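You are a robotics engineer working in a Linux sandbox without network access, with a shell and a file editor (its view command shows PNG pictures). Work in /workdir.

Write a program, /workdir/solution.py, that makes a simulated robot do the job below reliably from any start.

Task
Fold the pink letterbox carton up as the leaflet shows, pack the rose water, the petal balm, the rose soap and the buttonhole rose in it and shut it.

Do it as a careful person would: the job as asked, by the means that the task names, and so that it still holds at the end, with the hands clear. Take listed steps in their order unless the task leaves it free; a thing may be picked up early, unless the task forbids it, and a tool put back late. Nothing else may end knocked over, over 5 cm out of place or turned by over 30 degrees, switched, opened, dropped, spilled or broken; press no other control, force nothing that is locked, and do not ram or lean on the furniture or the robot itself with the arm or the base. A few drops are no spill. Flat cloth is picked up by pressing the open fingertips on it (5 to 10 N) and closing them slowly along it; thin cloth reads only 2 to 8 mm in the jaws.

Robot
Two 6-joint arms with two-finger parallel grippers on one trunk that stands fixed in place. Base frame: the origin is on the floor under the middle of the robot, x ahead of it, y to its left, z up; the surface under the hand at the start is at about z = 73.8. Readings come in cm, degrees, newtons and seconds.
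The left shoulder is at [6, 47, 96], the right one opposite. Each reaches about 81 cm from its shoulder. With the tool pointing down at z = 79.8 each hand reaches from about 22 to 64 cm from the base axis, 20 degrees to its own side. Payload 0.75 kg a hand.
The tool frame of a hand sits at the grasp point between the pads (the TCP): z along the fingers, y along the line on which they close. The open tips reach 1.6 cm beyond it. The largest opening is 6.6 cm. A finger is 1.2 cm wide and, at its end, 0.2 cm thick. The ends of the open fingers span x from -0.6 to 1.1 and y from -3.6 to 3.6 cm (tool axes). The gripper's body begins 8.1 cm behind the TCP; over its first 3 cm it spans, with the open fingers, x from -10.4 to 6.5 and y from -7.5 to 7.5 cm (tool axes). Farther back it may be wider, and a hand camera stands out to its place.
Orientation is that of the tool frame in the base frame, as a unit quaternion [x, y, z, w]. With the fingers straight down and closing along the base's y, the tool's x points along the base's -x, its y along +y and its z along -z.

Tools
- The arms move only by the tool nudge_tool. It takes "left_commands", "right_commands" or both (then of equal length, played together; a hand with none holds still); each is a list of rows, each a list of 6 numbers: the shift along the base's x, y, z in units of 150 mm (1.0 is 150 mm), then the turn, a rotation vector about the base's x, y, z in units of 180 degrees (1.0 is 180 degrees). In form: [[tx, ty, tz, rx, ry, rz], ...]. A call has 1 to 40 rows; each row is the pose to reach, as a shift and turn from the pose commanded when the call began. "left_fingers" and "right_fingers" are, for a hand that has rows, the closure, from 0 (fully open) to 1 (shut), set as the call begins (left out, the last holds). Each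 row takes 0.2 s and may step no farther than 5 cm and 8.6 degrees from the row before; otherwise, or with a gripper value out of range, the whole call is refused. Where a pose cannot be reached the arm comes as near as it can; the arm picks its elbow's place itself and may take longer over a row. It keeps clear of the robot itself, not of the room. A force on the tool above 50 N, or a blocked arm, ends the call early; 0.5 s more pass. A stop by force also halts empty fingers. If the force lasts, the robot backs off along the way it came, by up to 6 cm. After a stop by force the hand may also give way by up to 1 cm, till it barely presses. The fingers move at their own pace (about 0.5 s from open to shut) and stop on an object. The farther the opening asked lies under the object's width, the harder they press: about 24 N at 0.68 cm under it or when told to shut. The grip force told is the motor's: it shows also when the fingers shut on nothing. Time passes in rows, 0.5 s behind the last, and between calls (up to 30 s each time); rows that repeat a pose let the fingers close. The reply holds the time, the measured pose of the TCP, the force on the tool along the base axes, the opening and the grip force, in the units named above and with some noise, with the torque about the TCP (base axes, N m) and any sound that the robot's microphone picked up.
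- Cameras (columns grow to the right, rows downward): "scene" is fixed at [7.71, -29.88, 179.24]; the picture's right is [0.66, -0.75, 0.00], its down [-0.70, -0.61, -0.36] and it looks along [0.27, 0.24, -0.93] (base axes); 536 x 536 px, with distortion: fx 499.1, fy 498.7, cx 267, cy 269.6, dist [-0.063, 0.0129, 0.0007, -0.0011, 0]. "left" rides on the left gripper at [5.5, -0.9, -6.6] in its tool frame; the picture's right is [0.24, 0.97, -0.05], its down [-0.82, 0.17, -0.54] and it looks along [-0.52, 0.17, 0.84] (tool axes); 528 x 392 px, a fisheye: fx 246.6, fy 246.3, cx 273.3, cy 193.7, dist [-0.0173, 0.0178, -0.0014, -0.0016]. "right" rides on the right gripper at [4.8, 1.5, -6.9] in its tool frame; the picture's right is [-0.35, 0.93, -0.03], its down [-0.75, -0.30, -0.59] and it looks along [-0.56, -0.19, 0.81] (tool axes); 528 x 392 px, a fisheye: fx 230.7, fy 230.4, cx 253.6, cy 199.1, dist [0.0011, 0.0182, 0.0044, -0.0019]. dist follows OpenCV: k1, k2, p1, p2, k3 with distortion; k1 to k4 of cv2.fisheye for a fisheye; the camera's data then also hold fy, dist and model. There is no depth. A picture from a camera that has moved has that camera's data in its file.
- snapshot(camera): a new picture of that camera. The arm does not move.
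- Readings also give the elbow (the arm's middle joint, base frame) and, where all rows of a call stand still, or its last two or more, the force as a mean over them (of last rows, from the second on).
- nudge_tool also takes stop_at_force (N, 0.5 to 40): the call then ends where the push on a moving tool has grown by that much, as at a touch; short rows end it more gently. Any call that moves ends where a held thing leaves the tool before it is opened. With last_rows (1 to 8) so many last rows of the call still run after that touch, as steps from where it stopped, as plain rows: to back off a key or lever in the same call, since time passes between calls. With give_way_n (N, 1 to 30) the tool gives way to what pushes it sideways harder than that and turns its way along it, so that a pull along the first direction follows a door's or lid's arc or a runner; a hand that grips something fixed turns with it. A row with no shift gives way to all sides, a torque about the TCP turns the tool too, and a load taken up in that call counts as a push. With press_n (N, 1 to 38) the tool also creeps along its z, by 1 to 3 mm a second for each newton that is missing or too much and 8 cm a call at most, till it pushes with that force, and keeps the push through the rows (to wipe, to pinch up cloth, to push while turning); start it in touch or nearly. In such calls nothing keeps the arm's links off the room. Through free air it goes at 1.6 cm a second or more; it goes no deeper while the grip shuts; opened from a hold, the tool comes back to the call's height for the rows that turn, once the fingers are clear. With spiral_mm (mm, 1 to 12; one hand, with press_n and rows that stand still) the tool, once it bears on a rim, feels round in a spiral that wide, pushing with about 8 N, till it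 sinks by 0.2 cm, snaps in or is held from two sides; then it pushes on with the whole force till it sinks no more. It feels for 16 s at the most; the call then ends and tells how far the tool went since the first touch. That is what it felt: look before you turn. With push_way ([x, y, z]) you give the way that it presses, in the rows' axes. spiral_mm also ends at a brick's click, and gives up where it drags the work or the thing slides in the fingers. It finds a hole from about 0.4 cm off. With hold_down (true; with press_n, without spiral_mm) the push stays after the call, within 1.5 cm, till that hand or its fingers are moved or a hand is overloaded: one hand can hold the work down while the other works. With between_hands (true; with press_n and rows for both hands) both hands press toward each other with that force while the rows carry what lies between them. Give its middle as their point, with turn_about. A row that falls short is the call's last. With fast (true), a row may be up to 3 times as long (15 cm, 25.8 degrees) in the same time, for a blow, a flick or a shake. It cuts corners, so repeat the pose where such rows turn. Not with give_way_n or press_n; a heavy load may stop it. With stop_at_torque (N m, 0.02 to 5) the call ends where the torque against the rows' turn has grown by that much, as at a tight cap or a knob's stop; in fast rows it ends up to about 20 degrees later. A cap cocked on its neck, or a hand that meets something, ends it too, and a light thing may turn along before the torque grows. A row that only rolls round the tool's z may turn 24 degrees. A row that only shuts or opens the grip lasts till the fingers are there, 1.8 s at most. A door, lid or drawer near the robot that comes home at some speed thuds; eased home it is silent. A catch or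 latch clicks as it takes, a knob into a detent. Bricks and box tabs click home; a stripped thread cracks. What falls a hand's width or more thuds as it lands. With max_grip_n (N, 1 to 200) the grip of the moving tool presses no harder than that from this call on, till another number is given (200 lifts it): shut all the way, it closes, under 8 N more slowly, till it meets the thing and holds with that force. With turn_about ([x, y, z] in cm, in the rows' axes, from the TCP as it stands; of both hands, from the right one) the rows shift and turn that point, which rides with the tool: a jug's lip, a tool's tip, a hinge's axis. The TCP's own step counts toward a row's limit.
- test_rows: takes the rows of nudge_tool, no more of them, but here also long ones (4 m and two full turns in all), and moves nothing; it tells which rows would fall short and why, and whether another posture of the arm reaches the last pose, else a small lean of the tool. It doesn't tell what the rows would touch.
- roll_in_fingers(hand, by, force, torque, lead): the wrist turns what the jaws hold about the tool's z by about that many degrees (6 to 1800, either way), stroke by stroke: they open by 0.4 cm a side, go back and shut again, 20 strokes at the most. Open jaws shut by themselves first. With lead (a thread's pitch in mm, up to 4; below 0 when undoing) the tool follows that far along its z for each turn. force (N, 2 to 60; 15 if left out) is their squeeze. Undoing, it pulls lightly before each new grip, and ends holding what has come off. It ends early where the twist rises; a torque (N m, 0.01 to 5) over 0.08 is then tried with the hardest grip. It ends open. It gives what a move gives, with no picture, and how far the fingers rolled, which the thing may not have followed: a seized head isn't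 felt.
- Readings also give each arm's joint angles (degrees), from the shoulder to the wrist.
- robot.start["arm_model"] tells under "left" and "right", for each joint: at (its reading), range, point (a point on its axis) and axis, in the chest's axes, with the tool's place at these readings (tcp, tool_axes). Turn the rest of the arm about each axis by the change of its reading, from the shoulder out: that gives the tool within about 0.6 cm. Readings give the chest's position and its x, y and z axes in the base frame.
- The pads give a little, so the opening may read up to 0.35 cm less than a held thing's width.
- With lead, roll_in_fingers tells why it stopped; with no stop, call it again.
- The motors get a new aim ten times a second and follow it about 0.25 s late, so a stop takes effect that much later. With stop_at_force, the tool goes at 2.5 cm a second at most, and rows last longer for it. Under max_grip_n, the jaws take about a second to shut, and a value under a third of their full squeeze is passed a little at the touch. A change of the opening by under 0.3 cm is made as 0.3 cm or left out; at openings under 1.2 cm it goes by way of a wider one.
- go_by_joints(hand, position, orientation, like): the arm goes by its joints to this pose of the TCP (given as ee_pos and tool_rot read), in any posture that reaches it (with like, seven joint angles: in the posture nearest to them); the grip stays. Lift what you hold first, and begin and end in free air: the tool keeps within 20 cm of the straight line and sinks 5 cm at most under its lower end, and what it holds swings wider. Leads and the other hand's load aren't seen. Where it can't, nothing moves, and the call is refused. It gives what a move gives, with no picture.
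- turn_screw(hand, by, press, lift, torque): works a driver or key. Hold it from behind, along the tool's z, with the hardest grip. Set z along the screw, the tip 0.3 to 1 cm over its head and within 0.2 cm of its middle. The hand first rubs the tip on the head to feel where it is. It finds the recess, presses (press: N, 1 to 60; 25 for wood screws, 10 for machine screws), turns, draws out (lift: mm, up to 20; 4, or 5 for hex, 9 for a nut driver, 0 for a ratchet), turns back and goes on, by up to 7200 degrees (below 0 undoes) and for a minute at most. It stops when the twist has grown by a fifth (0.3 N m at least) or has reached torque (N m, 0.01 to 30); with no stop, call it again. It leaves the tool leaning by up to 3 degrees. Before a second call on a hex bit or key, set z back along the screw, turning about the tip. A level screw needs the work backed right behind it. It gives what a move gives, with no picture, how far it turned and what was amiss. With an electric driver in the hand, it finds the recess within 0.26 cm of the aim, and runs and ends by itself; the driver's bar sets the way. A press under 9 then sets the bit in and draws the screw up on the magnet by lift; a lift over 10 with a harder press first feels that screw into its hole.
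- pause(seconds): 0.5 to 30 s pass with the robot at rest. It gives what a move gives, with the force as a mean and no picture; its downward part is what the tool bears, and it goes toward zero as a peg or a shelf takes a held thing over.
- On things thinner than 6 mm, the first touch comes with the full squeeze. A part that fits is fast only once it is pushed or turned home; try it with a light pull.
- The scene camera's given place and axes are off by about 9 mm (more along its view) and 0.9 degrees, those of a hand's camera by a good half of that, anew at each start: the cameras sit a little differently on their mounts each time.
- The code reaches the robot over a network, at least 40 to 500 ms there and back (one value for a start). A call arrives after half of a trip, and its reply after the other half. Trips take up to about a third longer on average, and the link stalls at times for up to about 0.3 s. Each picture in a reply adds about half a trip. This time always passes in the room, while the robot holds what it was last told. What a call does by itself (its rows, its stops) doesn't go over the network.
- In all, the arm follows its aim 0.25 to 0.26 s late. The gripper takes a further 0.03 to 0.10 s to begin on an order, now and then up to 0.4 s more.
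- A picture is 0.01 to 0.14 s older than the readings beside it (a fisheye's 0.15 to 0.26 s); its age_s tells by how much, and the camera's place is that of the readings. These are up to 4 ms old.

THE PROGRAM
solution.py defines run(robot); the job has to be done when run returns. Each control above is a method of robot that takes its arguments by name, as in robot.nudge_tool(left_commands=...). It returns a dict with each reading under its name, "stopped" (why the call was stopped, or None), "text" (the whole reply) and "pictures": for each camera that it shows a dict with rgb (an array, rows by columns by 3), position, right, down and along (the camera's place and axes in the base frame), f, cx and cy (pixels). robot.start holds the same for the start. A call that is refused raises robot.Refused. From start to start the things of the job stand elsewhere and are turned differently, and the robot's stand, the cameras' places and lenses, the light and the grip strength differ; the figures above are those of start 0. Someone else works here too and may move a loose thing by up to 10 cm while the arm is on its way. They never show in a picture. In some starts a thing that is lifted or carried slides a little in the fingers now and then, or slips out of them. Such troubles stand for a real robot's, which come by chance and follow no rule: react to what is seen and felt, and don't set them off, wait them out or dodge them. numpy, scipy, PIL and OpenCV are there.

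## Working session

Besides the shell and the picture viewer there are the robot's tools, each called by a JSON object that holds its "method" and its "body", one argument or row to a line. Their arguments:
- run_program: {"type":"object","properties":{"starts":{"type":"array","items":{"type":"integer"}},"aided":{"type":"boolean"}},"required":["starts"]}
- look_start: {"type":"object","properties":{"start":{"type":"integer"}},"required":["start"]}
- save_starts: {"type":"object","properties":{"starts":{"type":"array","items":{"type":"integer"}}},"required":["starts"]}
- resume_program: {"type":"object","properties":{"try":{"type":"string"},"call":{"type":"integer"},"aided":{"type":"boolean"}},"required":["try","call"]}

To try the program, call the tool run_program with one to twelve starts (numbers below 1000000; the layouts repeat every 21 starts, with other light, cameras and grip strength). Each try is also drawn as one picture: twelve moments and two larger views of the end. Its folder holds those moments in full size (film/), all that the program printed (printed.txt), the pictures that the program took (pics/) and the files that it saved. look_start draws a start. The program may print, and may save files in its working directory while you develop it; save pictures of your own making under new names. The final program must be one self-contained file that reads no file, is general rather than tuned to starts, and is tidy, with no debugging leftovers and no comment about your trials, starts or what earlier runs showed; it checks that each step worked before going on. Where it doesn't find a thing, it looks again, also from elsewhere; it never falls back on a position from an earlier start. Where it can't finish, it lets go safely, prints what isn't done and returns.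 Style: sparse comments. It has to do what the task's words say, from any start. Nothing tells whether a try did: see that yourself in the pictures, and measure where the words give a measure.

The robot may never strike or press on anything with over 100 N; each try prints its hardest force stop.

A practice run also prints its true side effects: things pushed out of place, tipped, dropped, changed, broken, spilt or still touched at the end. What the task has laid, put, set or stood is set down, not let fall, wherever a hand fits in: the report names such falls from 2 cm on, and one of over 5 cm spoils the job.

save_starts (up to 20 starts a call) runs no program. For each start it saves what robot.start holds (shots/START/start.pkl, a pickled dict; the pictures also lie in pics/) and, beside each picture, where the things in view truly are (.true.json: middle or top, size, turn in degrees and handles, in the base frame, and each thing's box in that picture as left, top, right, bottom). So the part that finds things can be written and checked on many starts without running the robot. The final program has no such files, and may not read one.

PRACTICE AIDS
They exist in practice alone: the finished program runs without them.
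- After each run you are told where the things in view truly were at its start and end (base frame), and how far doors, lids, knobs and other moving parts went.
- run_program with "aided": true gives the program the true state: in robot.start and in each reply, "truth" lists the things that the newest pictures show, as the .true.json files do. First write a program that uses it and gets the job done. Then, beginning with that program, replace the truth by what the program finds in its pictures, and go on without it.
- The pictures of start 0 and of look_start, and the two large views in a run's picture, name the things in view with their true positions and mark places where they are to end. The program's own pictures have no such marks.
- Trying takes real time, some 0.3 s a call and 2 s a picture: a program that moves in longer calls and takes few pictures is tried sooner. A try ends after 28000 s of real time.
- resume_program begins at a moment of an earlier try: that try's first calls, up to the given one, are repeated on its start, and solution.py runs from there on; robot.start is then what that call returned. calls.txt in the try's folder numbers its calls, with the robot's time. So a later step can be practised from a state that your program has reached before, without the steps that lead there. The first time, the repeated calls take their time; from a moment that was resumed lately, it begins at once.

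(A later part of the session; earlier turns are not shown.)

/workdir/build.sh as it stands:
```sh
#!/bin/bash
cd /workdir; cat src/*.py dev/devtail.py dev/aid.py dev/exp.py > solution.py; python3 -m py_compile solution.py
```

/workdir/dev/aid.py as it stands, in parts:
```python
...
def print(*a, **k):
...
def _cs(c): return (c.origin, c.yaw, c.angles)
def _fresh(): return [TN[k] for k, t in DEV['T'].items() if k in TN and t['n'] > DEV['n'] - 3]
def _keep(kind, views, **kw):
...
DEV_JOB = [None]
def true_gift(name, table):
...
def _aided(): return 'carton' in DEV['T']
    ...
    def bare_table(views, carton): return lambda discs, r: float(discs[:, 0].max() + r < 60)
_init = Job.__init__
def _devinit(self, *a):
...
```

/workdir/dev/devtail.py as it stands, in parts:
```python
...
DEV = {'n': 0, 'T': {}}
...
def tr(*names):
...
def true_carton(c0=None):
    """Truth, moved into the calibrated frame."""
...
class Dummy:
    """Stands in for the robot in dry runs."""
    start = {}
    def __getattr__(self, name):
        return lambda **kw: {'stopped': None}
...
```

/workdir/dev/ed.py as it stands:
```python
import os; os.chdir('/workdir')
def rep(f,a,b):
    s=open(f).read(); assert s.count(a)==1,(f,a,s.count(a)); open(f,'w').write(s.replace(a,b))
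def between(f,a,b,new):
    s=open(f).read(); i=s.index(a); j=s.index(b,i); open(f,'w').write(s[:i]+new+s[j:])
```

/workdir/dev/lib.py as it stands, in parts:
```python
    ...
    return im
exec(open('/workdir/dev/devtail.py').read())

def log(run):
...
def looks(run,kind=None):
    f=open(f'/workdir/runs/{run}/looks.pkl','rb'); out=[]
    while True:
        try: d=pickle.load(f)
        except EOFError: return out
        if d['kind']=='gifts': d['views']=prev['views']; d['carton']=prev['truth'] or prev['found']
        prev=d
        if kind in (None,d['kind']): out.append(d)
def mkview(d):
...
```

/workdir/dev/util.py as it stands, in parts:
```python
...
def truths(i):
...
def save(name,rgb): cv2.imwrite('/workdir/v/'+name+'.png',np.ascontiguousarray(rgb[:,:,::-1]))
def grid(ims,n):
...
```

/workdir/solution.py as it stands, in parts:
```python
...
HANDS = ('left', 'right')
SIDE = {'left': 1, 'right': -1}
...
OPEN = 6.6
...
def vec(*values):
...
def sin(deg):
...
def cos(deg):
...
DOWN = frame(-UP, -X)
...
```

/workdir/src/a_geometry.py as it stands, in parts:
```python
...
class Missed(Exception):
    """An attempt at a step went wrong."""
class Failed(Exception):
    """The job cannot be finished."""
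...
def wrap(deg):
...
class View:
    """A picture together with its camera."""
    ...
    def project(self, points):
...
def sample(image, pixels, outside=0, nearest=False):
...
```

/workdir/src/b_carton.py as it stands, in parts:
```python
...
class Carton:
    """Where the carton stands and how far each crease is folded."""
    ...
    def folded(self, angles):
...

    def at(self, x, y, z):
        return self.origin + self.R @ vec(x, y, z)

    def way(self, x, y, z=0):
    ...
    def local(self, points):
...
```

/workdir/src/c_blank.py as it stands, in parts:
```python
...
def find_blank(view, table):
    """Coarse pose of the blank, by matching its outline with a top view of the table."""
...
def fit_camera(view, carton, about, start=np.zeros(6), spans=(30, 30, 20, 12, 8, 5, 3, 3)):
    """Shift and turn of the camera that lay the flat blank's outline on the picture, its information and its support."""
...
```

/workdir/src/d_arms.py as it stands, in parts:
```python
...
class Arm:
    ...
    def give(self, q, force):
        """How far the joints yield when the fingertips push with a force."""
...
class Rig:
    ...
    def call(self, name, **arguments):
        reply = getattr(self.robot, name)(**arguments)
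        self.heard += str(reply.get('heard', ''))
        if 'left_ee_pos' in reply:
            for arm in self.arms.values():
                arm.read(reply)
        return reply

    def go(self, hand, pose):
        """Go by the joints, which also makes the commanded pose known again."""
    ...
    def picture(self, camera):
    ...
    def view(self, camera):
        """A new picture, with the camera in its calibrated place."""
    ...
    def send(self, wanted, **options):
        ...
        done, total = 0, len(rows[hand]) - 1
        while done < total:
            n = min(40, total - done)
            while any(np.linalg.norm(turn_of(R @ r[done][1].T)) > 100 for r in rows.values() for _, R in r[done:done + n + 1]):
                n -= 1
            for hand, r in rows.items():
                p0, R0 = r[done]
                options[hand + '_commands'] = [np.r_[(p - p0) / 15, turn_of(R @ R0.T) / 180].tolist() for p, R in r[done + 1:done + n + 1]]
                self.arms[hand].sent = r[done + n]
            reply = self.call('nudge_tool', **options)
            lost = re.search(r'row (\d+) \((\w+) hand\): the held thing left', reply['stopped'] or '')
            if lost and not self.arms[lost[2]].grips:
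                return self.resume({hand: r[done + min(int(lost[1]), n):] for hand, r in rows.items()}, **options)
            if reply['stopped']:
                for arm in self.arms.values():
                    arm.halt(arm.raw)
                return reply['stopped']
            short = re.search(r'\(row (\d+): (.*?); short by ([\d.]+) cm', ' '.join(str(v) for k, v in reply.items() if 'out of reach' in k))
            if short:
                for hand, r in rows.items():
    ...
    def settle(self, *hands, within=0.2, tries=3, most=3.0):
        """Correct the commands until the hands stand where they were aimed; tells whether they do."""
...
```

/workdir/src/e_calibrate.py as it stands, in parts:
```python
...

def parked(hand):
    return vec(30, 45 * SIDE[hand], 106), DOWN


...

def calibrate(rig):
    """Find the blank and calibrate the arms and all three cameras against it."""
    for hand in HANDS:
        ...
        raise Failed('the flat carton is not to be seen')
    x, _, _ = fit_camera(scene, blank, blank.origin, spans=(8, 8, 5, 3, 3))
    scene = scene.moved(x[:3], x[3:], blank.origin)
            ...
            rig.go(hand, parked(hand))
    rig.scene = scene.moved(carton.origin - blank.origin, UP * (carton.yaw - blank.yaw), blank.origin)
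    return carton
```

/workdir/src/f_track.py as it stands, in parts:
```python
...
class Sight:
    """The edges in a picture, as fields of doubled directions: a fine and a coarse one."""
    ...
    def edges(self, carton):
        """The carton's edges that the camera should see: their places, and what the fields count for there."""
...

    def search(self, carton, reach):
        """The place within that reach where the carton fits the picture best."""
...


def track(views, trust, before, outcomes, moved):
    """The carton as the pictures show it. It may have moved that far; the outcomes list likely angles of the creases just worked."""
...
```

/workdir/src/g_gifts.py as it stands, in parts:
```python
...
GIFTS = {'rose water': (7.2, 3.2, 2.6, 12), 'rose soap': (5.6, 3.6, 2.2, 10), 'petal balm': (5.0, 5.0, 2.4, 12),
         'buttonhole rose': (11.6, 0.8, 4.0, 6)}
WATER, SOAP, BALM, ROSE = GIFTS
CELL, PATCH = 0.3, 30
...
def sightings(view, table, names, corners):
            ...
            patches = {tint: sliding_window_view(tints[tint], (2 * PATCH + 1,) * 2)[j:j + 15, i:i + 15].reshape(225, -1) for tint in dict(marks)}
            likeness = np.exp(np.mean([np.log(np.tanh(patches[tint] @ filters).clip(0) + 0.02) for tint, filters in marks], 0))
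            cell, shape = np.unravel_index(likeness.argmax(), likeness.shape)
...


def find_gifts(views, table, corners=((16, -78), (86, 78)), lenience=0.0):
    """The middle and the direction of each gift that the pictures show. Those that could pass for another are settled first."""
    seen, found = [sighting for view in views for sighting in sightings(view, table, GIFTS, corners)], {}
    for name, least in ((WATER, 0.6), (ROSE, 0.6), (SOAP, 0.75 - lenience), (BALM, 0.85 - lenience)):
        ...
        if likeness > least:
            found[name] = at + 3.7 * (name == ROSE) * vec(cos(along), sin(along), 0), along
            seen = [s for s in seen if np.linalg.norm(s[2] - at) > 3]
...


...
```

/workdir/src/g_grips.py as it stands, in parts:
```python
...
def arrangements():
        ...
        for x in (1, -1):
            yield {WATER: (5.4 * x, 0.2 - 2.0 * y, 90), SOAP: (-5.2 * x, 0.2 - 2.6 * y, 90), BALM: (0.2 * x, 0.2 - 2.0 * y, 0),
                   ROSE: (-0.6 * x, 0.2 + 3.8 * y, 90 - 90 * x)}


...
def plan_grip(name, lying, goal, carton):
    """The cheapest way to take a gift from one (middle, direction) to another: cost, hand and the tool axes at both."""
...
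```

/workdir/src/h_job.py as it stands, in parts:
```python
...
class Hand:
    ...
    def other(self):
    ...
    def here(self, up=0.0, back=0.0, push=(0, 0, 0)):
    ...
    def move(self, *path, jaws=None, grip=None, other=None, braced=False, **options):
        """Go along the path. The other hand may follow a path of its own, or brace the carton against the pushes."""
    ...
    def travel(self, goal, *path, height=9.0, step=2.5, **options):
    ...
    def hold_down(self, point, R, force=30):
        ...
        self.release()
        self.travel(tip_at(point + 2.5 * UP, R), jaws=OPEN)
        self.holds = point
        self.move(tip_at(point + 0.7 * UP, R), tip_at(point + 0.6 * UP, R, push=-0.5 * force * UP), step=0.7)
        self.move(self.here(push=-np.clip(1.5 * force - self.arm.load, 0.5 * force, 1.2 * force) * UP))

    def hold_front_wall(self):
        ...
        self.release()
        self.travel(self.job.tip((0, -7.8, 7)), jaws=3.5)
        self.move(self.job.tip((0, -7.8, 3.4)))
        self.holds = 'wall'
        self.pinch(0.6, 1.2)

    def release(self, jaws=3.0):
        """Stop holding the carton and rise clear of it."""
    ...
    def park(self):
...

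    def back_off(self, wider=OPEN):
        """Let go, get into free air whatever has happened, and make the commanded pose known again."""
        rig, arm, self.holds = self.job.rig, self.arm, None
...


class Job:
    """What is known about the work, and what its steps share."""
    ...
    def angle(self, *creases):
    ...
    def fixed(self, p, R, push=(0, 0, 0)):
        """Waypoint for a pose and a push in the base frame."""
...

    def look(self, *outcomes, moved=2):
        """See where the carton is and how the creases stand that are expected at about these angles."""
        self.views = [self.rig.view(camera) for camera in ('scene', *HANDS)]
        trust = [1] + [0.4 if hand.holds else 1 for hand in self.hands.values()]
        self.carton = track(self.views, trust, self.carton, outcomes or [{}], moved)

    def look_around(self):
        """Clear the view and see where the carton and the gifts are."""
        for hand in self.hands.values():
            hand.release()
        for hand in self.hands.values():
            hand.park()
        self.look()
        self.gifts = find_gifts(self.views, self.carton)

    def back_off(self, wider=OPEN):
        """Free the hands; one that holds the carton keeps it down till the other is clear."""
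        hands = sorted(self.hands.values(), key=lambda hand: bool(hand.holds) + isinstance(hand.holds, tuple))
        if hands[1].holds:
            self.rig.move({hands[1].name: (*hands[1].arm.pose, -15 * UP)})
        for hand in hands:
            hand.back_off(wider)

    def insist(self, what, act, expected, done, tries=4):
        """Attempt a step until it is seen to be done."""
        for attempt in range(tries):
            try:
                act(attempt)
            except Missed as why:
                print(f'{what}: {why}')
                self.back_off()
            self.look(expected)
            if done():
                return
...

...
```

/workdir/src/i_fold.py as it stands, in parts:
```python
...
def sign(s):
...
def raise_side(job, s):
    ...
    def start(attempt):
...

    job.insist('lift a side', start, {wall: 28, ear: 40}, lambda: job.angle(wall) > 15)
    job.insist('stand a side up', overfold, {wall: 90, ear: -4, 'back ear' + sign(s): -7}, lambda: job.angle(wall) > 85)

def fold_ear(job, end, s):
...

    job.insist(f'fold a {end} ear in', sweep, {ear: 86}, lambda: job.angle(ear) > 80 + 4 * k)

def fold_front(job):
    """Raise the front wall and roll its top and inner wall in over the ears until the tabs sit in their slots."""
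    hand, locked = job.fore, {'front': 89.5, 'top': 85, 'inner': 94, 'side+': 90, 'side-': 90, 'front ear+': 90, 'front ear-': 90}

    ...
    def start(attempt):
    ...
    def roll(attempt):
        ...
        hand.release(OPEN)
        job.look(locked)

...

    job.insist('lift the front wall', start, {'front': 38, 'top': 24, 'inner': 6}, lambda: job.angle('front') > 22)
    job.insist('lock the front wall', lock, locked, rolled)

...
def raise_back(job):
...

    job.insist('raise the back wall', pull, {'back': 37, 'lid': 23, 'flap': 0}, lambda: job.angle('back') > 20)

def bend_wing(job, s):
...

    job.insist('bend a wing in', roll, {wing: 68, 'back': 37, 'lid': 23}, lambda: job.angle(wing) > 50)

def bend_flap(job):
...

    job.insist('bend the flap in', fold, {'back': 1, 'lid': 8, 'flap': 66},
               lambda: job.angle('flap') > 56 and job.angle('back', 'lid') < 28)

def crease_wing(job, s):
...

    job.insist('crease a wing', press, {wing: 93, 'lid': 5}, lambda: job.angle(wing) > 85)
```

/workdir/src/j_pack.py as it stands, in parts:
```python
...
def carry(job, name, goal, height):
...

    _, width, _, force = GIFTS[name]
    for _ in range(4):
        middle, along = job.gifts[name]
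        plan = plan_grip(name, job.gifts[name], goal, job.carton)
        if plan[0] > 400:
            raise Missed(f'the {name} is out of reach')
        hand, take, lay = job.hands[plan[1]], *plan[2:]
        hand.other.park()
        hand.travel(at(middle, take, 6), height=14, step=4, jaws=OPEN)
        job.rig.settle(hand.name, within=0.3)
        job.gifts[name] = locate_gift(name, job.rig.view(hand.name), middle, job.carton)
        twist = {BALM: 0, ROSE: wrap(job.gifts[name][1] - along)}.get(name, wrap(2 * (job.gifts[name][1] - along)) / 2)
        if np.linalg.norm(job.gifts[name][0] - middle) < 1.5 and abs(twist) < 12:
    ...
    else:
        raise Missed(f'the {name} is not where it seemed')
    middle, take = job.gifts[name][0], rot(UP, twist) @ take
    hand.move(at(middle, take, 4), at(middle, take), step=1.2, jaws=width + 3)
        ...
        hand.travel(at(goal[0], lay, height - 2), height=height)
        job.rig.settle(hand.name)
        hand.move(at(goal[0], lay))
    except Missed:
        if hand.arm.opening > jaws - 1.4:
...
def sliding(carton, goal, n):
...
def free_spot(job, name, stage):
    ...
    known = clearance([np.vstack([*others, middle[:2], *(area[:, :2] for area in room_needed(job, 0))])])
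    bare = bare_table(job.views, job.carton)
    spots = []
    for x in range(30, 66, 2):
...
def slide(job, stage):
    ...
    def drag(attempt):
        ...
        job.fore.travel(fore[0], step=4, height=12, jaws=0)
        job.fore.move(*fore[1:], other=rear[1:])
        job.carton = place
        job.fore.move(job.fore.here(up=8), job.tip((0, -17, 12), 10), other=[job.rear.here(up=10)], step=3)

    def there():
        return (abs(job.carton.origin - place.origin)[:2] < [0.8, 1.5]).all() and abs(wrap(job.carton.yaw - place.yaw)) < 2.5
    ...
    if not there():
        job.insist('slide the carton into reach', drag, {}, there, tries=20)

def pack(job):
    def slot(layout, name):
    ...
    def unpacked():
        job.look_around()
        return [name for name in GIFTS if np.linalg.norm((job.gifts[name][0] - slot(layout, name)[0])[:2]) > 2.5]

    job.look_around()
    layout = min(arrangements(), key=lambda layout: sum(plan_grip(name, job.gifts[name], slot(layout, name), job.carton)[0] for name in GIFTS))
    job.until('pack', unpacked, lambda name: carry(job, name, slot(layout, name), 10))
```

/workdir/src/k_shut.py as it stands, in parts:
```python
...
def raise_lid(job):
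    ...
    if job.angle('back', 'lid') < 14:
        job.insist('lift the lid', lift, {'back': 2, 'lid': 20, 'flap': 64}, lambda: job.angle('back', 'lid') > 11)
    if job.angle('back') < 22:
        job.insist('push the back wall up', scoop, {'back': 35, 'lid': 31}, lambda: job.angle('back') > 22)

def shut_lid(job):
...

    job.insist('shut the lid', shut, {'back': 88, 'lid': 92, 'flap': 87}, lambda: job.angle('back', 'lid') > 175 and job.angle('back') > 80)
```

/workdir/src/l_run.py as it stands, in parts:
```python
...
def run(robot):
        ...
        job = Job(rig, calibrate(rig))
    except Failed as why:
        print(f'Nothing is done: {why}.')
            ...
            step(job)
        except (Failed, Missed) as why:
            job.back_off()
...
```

```bash
cd /workdir && cat > /tmp/e.py <<'EOF'
import sys; sys.path.insert(0,'/workdir/dev')
from ed import *
between('src/g_gifts.py',"            likeness = np.exp(","\n\ndef find_gifts",'''            contrasts = np.array([patches[tint] @ filters for tint, filters in marks]).clip(0.02)
            cell, shape = np.unravel_index(np.log(np.arcsinh(contrasts)).sum(0).argmax(), contrasts.shape[1:])
            at = j + PATCH + cell // 15, i + PATCH + cell % 15
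            yield np.exp(np.log(np.tanh(contrasts[:, cell, shape])).mean()) * (seen[at] if name == BALM else 1), name, ground[at], alongs[shape]
''')
rep('src/g_gifts.py','at + 3.7 * (name == ROSE)','at + 3.2 * (name == ROSE)')
EOF
python3 /tmp/e.py; cd dev; export OMP_NUM_THREADS=1 OPENBLAS_NUM_THREADS=1; python3 evg.py '074_start8,077*' c; python3 evs.py water,soap,balm,hole 's,077*,074_start8'; python3 - <<'EOF'
from lib import *
ims=[]
for run in sorted(glob.glob('/workdir/runs/077*')):
    for d in looks(run.split('/')[-1],'close'):
        v=mkview(d['views'][0]); p=d['prior'][:2]; z=d['carton'][0][2]; g=find_gifts([v],z,(p-13,p+13),.25)[d['name']]
        s=np.linspace(-8,8,160); c=g[0]; G=np.stack(np.meshgrid(c[0]+s,c[1]+s,z+2.3),-1)[:,:,0]; im=sample(v.rgb,v.project(G)).astype(np.uint8).copy()
        cv2.circle(im,(80,80),2,(0,255,0),-1); cv2.line(im,(80,80),(int(80+50*cos(g[1])),int(80+50*sin(g[1]))),(0,0,255)); t=(d['truth'][0]-c)[:2]*10+80; cv2.circle(im,tuple(int(x) for x in t),2,(255,0,255),-1); ims.append(im)
save('m',grid(ims,7))
EOF
```

```text
077_start0 | soap 0.2,0.2 0 | soap 0.1,0.3 -1 | soap -0.3,-0.0 -1 | balm 0.3,0.3 0 | rose 0.0,0.1 1 | ater -0.9,-0.4 -2 | soap -0.3,-0.3 -1 | balm -0.2,0.2 0 | rose 0.2,-0.1 0
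077_start1 | balm -0.1,0.6 0 | rose 0.2,0.7 -24
077_start11 | ater -0.9,-0.0 -2 | ater -1.1,0.1 0 | soap -0.3,-0.3 0 | balm 0.5,-0.4 0 | rose -0.3,0.5 9
077_start13 | balm -0.0,0.0 0 | rose 0.1,0.1 -1
077_start4 | balm 0.0,0.0 0 | rose 0.2,0.1 1
077_start6 | soap 0.4,0.1 2
84.54017496109009
rose water T s 50 [0.42 0.65 0.76 0.82 0.85 0.89 0.91 0.91]
rose water T lr 56 [0.36 0.56 0.59 0.73 0.8  0.88 0.92 0.93]
rose water F slr 246 [0.17 0.22 0.24 0.28 0.33 0.39 0.4  0.49]
rose soap T s 51 [0.   0.81 0.84 0.86 0.89 0.93 0.93 0.94]
rose soap T lr 67 [0.37 0.74 0.77 0.85 0.88 0.92 0.93 0.94]
rose soap F slr 246 [0.17 0.24 0.26 0.28 0.32 0.39 0.42 0.85]
petal balm T s 60 [0.   0.8  0.95 0.97 0.98 0.99 0.99 1.  ]
petal balm T lr 82 [0.   0.62 0.76 0.93 0.96 0.99 0.99 0.99]
petal balm F slr 246 [0.28 0.35 0.37 0.41 0.47 0.56 0.6  0.67]
buttonhole rose T s 50 [0.   0.44 0.81 0.85 0.88 0.92 0.94 0.95]
buttonhole rose T lr 44 [0.69 0.73 0.83 0.85 0.89 0.93 0.95 0.96]
buttonhole rose F slr 246 [0.09 0.12 0.13 0.16 0.21 0.31 0.35 0.92]
```

View /workdir/v/m.png

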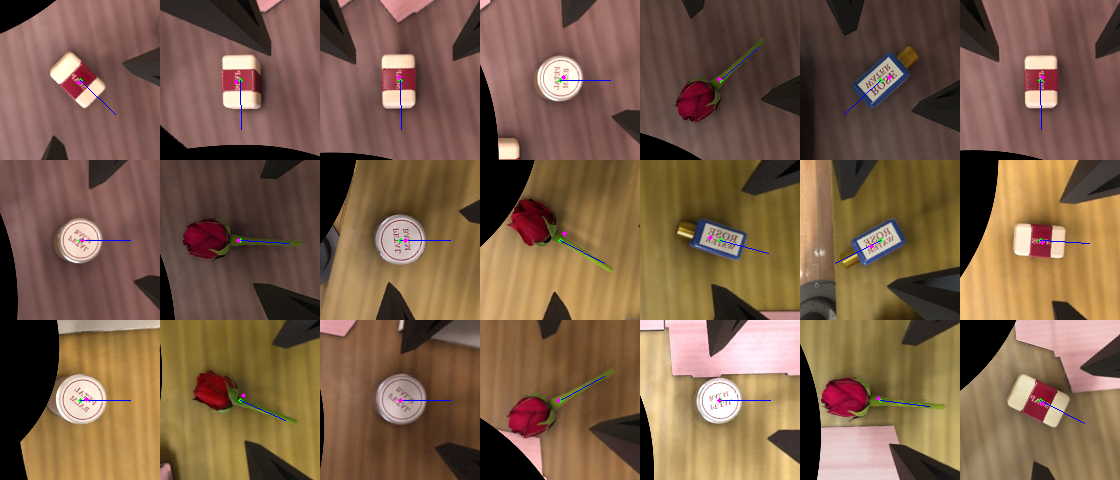

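```bash
cd /workdir && cat > /tmp/e.py <<'EOF'
import sys; sys.path.insert(0,'/workdir/dev')
from ed import *
rep('src/f_track.py','''    def search(self, carton, reach):''','''    def agreement(self, carton):
        """The support as a share of what the edges in clear view could give."""
        P, weights = self.edges(carton)
        fields = sample(self.fields[0], self.view.project(P)[None])[0]
        return (fields * weights)[:, :2].sum() / (np.hypot(*weights.T[:2]) @ fields[:, 3] + 5)

    def search(self, carton, reach):''')
EOF
python3 /tmp/e.py; cd dev; export OMP_NUM_THREADS=1 OPENBLAS_NUM_THREADS=1; python3 - <<'EOF'
from lib import *
rng=np.random.default_rng(0)
for run in sorted(glob.glob('/workdir/runs/077*')):
    A=[];B=[]
    for d in looks(run.split('/')[-1],'track'):
        v=mkview(d['views'][0]); t=Carton(*d['truth']); S=Sight(v)
        A.append(S.agreement(track([v]*3,[1,0,0],t,[{}],1)))
        a=rng.uniform(0,360); a=rng.choice([a,t.yaw+90*(a//90)]); o=Carton(t.origin+rng.uniform(3,10)*vec(cos(a),sin(a),0),t.yaw,t.angles); c=track([v]*3,[1,0,0],o,[{}],2)
        if np.linalg.norm(c.origin-t.origin)>1: B.append(S.agreement(c))
    print(run[-12:],np.percentile(A,[0,10,50,100]),np.percentile(B,[0,50,90,100]), np.array(A)[:30].round(2))
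EOF
```

```text
s/077_start0 [0.37 0.41 0.53 0.8 ] [0.03 0.09 0.18 0.24] [0.56 0.57 0.55 0.71 0.77 0.8  0.69 0.65 0.54 0.53 0.59 0.57 0.53 0.53 0.62 0.62 0.59 0.53 0.52 0.51 0.53 0.47 0.49 0.44 0.37 0.39 0.45 0.45 0.43 0.41]
s/077_start1 [0.58 0.6  0.65 0.78] [0.05 0.13 0.22 0.23] [0.78 0.77 0.76 0.76 0.74 0.7  0.68 0.64 0.58 0.64 0.62 0.65 0.65 0.59 0.61 0.61]
/077_start11 [0.48 0.5  0.54 0.65] [0.04 0.15 0.21 0.35] [0.6  0.65 0.6  0.62 0.61 0.61 0.54 0.64 0.63 0.53 0.58 0.52 0.53 0.53 0.53 0.48 0.57 0.57 0.59 0.57 0.56 0.52 0.52 0.51 0.5  0.51 0.53 0.5  0.48 0.51]
/077_start13 [0.24 0.54 0.61 0.76] [0.07 0.19 0.23 0.25] [0.75 0.75 0.74 0.76 0.71 0.68 0.62 0.58 0.61 0.6  0.24 0.53 0.54 0.56]
s/077_start4 [0.49 0.53 0.6  0.78] [0.1  0.14 0.21 0.24] [0.77 0.78 0.71 0.72 0.66 0.6  0.66 0.59 0.58 0.61 0.59 0.58 0.58 0.49 0.52 0.54]
s/077_start6 [0.79 0.79 0.8  0.8 ] [0.12 0.17 0.2  0.21] [0.8  0.8  0.8  0.79 0.79 0.79 0.8 ]
```

```bash
cd /workdir && cat > /tmp/e.py <<'EOF'
import sys; sys.path.insert(0,'/workdir/dev')
from ed import *
# refusals
rep('src/d_arms.py','''        reply = getattr(self.robot, name)(**arguments)
''','''        try:
            reply = getattr(self.robot, name)(**arguments)
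        except self.robot.Refused as why:
            raise Missed(f'{name} was refused: {why}') from why
''')
rep('src/d_arms.py','''                self.arms[hand].sent = r[done + n]
            reply = self.call('nudge_tool', **options)
''','''            reply = self.call('nudge_tool', **options)
            for hand, r in rows.items():
                self.arms[hand].sent = r[done + n]
''')
# calibration
rep('src/e_calibrate.py','''def parked(hand):
    return vec(30, 45 * SIDE[hand], 106), DOWN
''','''def parked(hand, x=30, y=45):
    return vec(x, y * SIDE[hand], 106), DOWN
''')
between('src/e_calibrate.py','def calibrate(rig):','    x, _, _ = fit_camera(scene','''def survey(rig, scene, blank):
    """Calibrate the arms and all three cameras against the blank; gives its place."""
    for arm in rig.arms.values():
        arm.offsets, arm.shift, arm.mount = np.zeros(6), np.zeros(3), np.zeros(6)
''')
rep('src/e_calibrate.py','''blank.yaw), blank.origin)
    return carton
''','''blank.yaw), blank.origin)
    return carton


def calibrate(rig):
    """Find the blank and survey it; begin anew, with the arms elsewhere, if it is hidden or has been moved meanwhile."""
    for aside in (45, 60, 32, 45):
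        for hand in HANDS:
            rig.go(hand, parked(hand, 30, aside))
        scene = rig.picture('scene')
        score, blank = find_blank(scene, 74.2)
        if score > 0.25:
            carton = survey(rig, scene, blank)
            if carton.apart(track([rig.view('scene')], [1], carton, [{}], 10)) < 0.4:
                return carton
    raise Failed('the flat carton is not to be seen lying still')
''')
rep('src/b_carton.py','''    def at(self, x, y, z):''','''    def apart(self, other):
        """How far this pose lies from another, at the front or the back wall."""
        return max(np.linalg.norm(self.at(0, y, 0) - other.at(0, y, 0)) for y in (-8, 8))

    def at(self, x, y, z):''')
# job
between('src/h_job.py','    def look(self, *outcomes','    def back_off(self, wider=OPEN):\n        """Free','''    def look(self, *outcomes, moved=2):
        """See where the carton is and how the creases stand that are expected at about these angles."""
        self.views = [self.rig.view(camera) for camera in ('scene', *HANDS)]
        trust = [1] + [0.4 if hand.holds else 1 for hand in self.hands.values()]
        for reach in sorted({moved, 12}):
            carton = track(self.views, trust, self.carton, outcomes or [{}], reach)
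            if Sight(self.views[0]).agreement(carton) > 0.4:
                break
        self.carton = carton

    def confirm(self):
        """Make sure that the carton has stayed in its place while a hand was on its way."""
        before = self.carton
        self.look()
        if self.carton.apart(before) > 1:
            raise Missed('the carton has been moved')

    def look_around(self):
        """Clear the view and see where the carton and the gifts are, if need be from other places."""
        for hand in self.hands.values():
            hand.release()
        for hand in self.hands.values():
            hand.park()
        self.look()
        self.gifts = find_gifts(self.views, self.carton.origin[2])
        for hand in self.hands.values():
            for x, y in ((38, 8), (48, 30), (45, 55), (28, 64), (28, 22)):
                if len(self.gifts) < len(GIFTS):
                    hand.travel(self.fixed(*parked(hand.name, x, y)), step=4)
                    self.gifts = find_gifts([self.rig.view(hand.name), self.rig.view('scene')], self.carton.origin[2]) | self.gifts
            hand.park()

''')
rep('src/h_job.py','''    def insist(self, what, act, expected, done, tries=4):
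        """Attempt a step until it is seen to be done."""''','''    def insist(self, what, act, done, *outcomes, tries=4, moved=2):
        """Attempt a step until it is seen to be done."""''')
rep('src/h_job.py','self.look(expected)','self.look(*outcomes, moved=moved)')
rep('src/h_job.py','''jaws=OPEN)
        self.holds = point''','''jaws=OPEN)
        self.job.confirm()
        self.holds = point''')
rep('src/h_job.py','''7)), jaws=3.5)
''','''7)), jaws=3.5)
        self.job.confirm()
''')
f='src/i_fold.py'
rep(f,"start, {wall: 28, ear: 40}, lambda: job.angle(wall) > 15)","start, lambda: job.angle(wall) > 15, {wall: 28, ear: 40})")
rep(f,"overfold, {wall: 90, ear: -4, 'back ear' + sign(s): -7}, lambda: job.angle(wall) > 85)","overfold, lambda: job.angle(wall) > 84, {wall: 91, ear: -30, 'back ear' + sign(s): -38})")
rep(f,"sweep, {ear: 86}, lambda: job.angle(ear) > 80 + 4 * k)","sweep, lambda: job.angle(ear) > 78 + 4 * k, {ear: 86} | ({wall: 85} if end == 'front' else {}))")
rep(f,"""{'front': 89.5, 'top': 85, 'inner': 94, 'side+': 90, 'side-': 90, 'front ear+': 90, 'front ear-': 90}""","""{'front': 89.5, 'top': 85, 'inner': 94}
    sprung = {'front': 51, 'top': 52, 'inner': 50}""")
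rep(f,"job.look(locked)","job.look(locked, sprung)")
rep(f,"start, {'front': 38, 'top': 24, 'inner': 6}, lambda: job.angle('front') > 22)","start, lambda: job.angle('front') > 22, {'front': 38, 'top': 24, 'inner': 6})")
rep(f,"lock, locked, rolled)","lock, rolled, locked, sprung)\n    job.carton = job.carton.folded({name + s: 90 for name in ('side', 'front ear') for s in '+-'})")
rep(f,"pull, {'back': 37, 'lid': 23, 'flap': 0}, lambda: job.angle('back') > 20)","pull, lambda: job.angle('back') > 20, {'back': 37, 'lid': 23, 'flap': 0})")
rep(f,"roll, {wing: 68, 'back': 37, 'lid': 23}, lambda: job.angle(wing) > 50)","roll, lambda: job.angle(wing) > 50, {wing: 68, 'back': 37, 'lid': 23})")
rep(f,"""fold, {'back': 1, 'lid': 8, 'flap': 66},
               lambda: job.angle('flap') > 56 and job.angle('back', 'lid') < 28)""","""fold, lambda: job.angle('flap') > 56 and job.angle('back', 'lid') < 28, {'back': 1, 'lid': 8, 'flap': 66})""")
rep(f,"press, {wing: 93, 'lid': 5}, lambda: job.angle(wing) > 85)","press, lambda: job.angle(wing) > 84, {wing: 93, 'lid': 5})")
f='src/k_shut.py'
rep(f,"lift, {'back': 2, 'lid': 20, 'flap': 64}, lambda: job.angle('back', 'lid') > 11)","lift, lambda: job.angle('back', 'lid') > 11, {'back': 2, 'lid': 20, 'flap': 64})")
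rep(f,"scoop, {'back': 35, 'lid': 31}, lambda: job.angle('back') > 22)","scoop, lambda: job.angle('back') > 22, {'back': 35, 'lid': 31})")
rep(f,"shut, {'back': 88, 'lid': 92, 'flap': 87}, lambda: job.angle('back', 'lid') > 175 and job.angle('back') > 80)","shut, lambda: job.angle('back', 'lid') > 175 and job.angle('back') > 80,\n               {'back': 88, 'lid': 92, 'flap': 87}, {'back': 50, 'lid': 52, 'flap': 45})")
f='src/j_pack.py'
rep(f,"        job.fore.move(*fore[1:], other=rear[1:])\n        job.carton = place\n","        job.confirm()\n        job.fore.move(*fore[1:], other=rear[1:])\n        halfway, job.carton = sliding(job.carton, place, 2)[1:]\n")
rep(f,"other=[job.rear.here(up=10)], step=3)\n","other=[job.rear.here(up=10)], step=3)\n        job.carton = halfway\n")
rep(f,"drag, {}, there, tries=20)","drag, there, tries=20, moved=12)")
between(f,"    _, width, _, force = GIFTS[name]","        plan = plan_grip(name, job.gifts[name], goal","""    _, width, _, force = GIFTS[name]
    for _ in range(4):
        if name not in job.gifts:
            raise Missed(f'the {name} is not to be seen')
        middle, along = job.gifts[name]
""")
between(f,"        hand.travel(at(middle, take, 6)","        twist = {BALM","""        hand.travel(at(middle - 3.5 * take[:, 2], take, 3.5), height=14, step=4, jaws=OPEN)
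        job.rig.settle(hand.name, within=0.3)
        seen = find_gifts([job.rig.view(hand.name)], middle[2], (middle[:2] - 13, middle[:2] + 13), lenience=0.2)
        if name not in seen:
            raise Missed(f'the {name} is not where it seemed')
        job.gifts[name] = seen[name]
""")
rep(f,"""    else:
        raise Missed(f'the {name} is not where it seemed')""","""    else:
        raise Missed(f'the {name} does not lie still')""")
rep(f,"""        job.rig.settle(hand.name)
        hand.move(at(goal[0], lay))""","""        job.rig.settle(hand.name)
        job.confirm()
        hand.move(at(goal[0], lay))""")
rep(f,"    bare = bare_table(job.views, job.carton)\n","""    around = np.array([lying[0][:2] + 5 * vec(cos(a), sin(a)) for lying in job.gifts.values() for a in range(0, 360, 20)])
    bare = bare_table(job.views, middle[2], around)
""")
rep(f,"if np.linalg.norm((job.gifts[name][0] - slot(layout, name)[0])[:2]) > 2.5]","if name not in job.gifts or np.linalg.norm(job.gifts[name][0] - slot(layout, name)[0]) > 3]")
rep(f,"job.carton)[0] for name in GIFTS))","job.carton)[0] for name in job.gifts))")
rep('src/g_grips.py',"{WATER: (5.4 * x, 0.2 - 2.0 * y, 90)","{WATER: (5.4 * x, 0.2 - 1.6 * y, 90)")
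rep('src/l_run.py',"    except Failed as why:","    except (Failed, Missed) as why:")
# aid
f='dev/aid.py'
between(f,"USE = {","_init = Job.__init__",'''_look = Job.look
def _devlook(self, *outcomes, moved=2):
    prior = self.carton; t0 = time.process_time(); _look(self, *outcomes, moved=moved); dt = time.process_time() - t0
    c = self.carton; t = true_carton(prior) if _aided() else None; expected = outcomes[0] if outcomes else {}
    _keep('track', self.views, prior=_cs(prior), expected=expected, outcomes=outcomes, moved=moved, trust=[1] + [0.4 if h.holds else 1 for h in self.hands.values()], truth=t and _cs(t), fresh=_fresh(), found=_cs(c))
    err = ''
    if t:
        d = t.local(c.origin)[:2]
        err = ' ERR' + (f' {d.round(2)} {wrap(c.yaw - t.yaw):.1f}' if np.linalg.norm(d) > .3 or abs(wrap(c.yaw - t.yaw)) > 1.3 else '') + ''.join(f' {n}={c.angles[n]:.0f}/{t.angles[n]:.0f}' for n in _fresh() if n not in ('top', 'inner') and abs(c.angles[n] - t.angles[n]) > (6 if n in expected else 99))
    if outcomes or moved > 2 or len(err) > 4:
        print(f"{DEV['last']['time_s']:.0f}s {DEV.get('what', '')[:14]}", tr(*expected) if t else f"[{DEV['n']}] {c.origin[:2].round(1)} y{c.yaw:.0f} " + ' '.join(f'{n}={c.angles[n]:.0f}' for n in expected), f'a{Sight(self.views[0]).agreement(c):.2f}', err * (len(err) > 4))
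Job.look = _devlook
_find_gifts = find_gifts
def find_gifts(views, table, *a, **k):
    t = {n: true_gift(n, table) for n in GIFTS if n in DEV['T']} if _aided() else None
    g = _find_gifts(views, table, *a, **k); job = DEV_JOB[0]
    if a:
        p = (a[0][0] + a[0][1]) / 2; name = min(job.gifts, key=lambda n: np.linalg.norm(job.gifts[n][0][:2] - p))
        _keep('close', views, name=name, prior=p, truth=t and t[name], found=g, carton=_cs(job.carton))
        print(f"  [{DEV['n']}] {name[-5:]}", *([f"at {g[name][0][:2].round(1)} {g[name][1]:.0f}", f'err {(g[name][0] - t[name][0])[:2].round(1)}' if t else ''] if name in g else ['NOT SEEN']))
    else:
        _keep('gifts', views if len(views) < 3 else [], truth=t, found=g)
        for n in GIFTS:
            if n not in g or t and n in t and np.linalg.norm((g[n][0] - t[n][0])[:2]) > 2: print('  GIFT ERR', DEV['n'], n, g.get(n), t and t.get(n))
    return g
''')
rep('dev/lib.py',"if d['kind']=='gifts': d['views']=prev['views']; d['carton']=prev['truth'] or prev['found']\n        prev=d","if d['kind']=='gifts': d['views']=d['views'] or prev['views']; d['carton']=prev['truth'] or prev['found']\n        if d['kind']=='track': prev=d")
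rep('dev/devtail.py',"    start = {}\n","    start = {}; Refused = KeyError\n")
EOF
python3 /tmp/e.py && ./build.sh && cd dev && export OMP_NUM_THREADS=1 OPENBLAS_NUM_THREADS=1 && python3 - <<'EOF'
from lib import *
R=[]
for i in range(67):
    if not os.path.exists(f'/workdir/shots/{i}'): continue
    t=truths(i)['pink letterbox carton']; s,c=find_blank(View(start(i)['pictures']['scene']),74.2)
    R.append((round(s,2),i,round(np.linalg.norm(c.origin[:2]-t['centre'][:2]),1),wrap(c.yaw-t['yaw'])))
print(sorted(R)[:10]); print(sorted(R,key=lambda r:-r[2])[:8])
EOF
```

```text
[(0.27, 63, np.float64(0.3), -1.0), (0.38, 21, np.float64(2.1), 1.0), (0.38, 36, np.float64(2.1), 1.0), (0.39, 3, np.float64(6.0), 1.0), (0.39, 14, np.float64(1.7), 0.0), (0.41, 42, np.float64(2.7), 1.0), (0.41, 66, np.float64(1.9), -1.0), (0.42, 0, np.float64(0.9), 1.0), (0.42, 2, np.float64(1.4), 0.0), (0.42, 25, np.float64(2.8), 1.0)]
[(0.39, 3, np.float64(6.0), 1.0), (0.59, 62, np.float64(3.9), 1.0), (0.54, 55, np.float64(3.8), 1.0), (0.53, 24, np.float64(3.4), -1.0), (0.55, 41, np.float64(3.3), 1.0), (0.62, 64, np.float64(3.2), 0.0), (0.48, 17, np.float64(3.1), 1.0), (0.53, 19, np.float64(2.8), -1.0)]
```

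```bash
cd /workdir && cat > /tmp/e.py <<'EOF'
import sys; sys.path.insert(0,'/workdir/dev')
from ed import *
rep('src/h_job.py','''        before = self.carton
        self.look()
''','''        before, views = self.carton, self.views
        self.look()
        self.views = views
''')
EOF
python3 /tmp/e.py && ./build.sh
```

```text
(no output)
```

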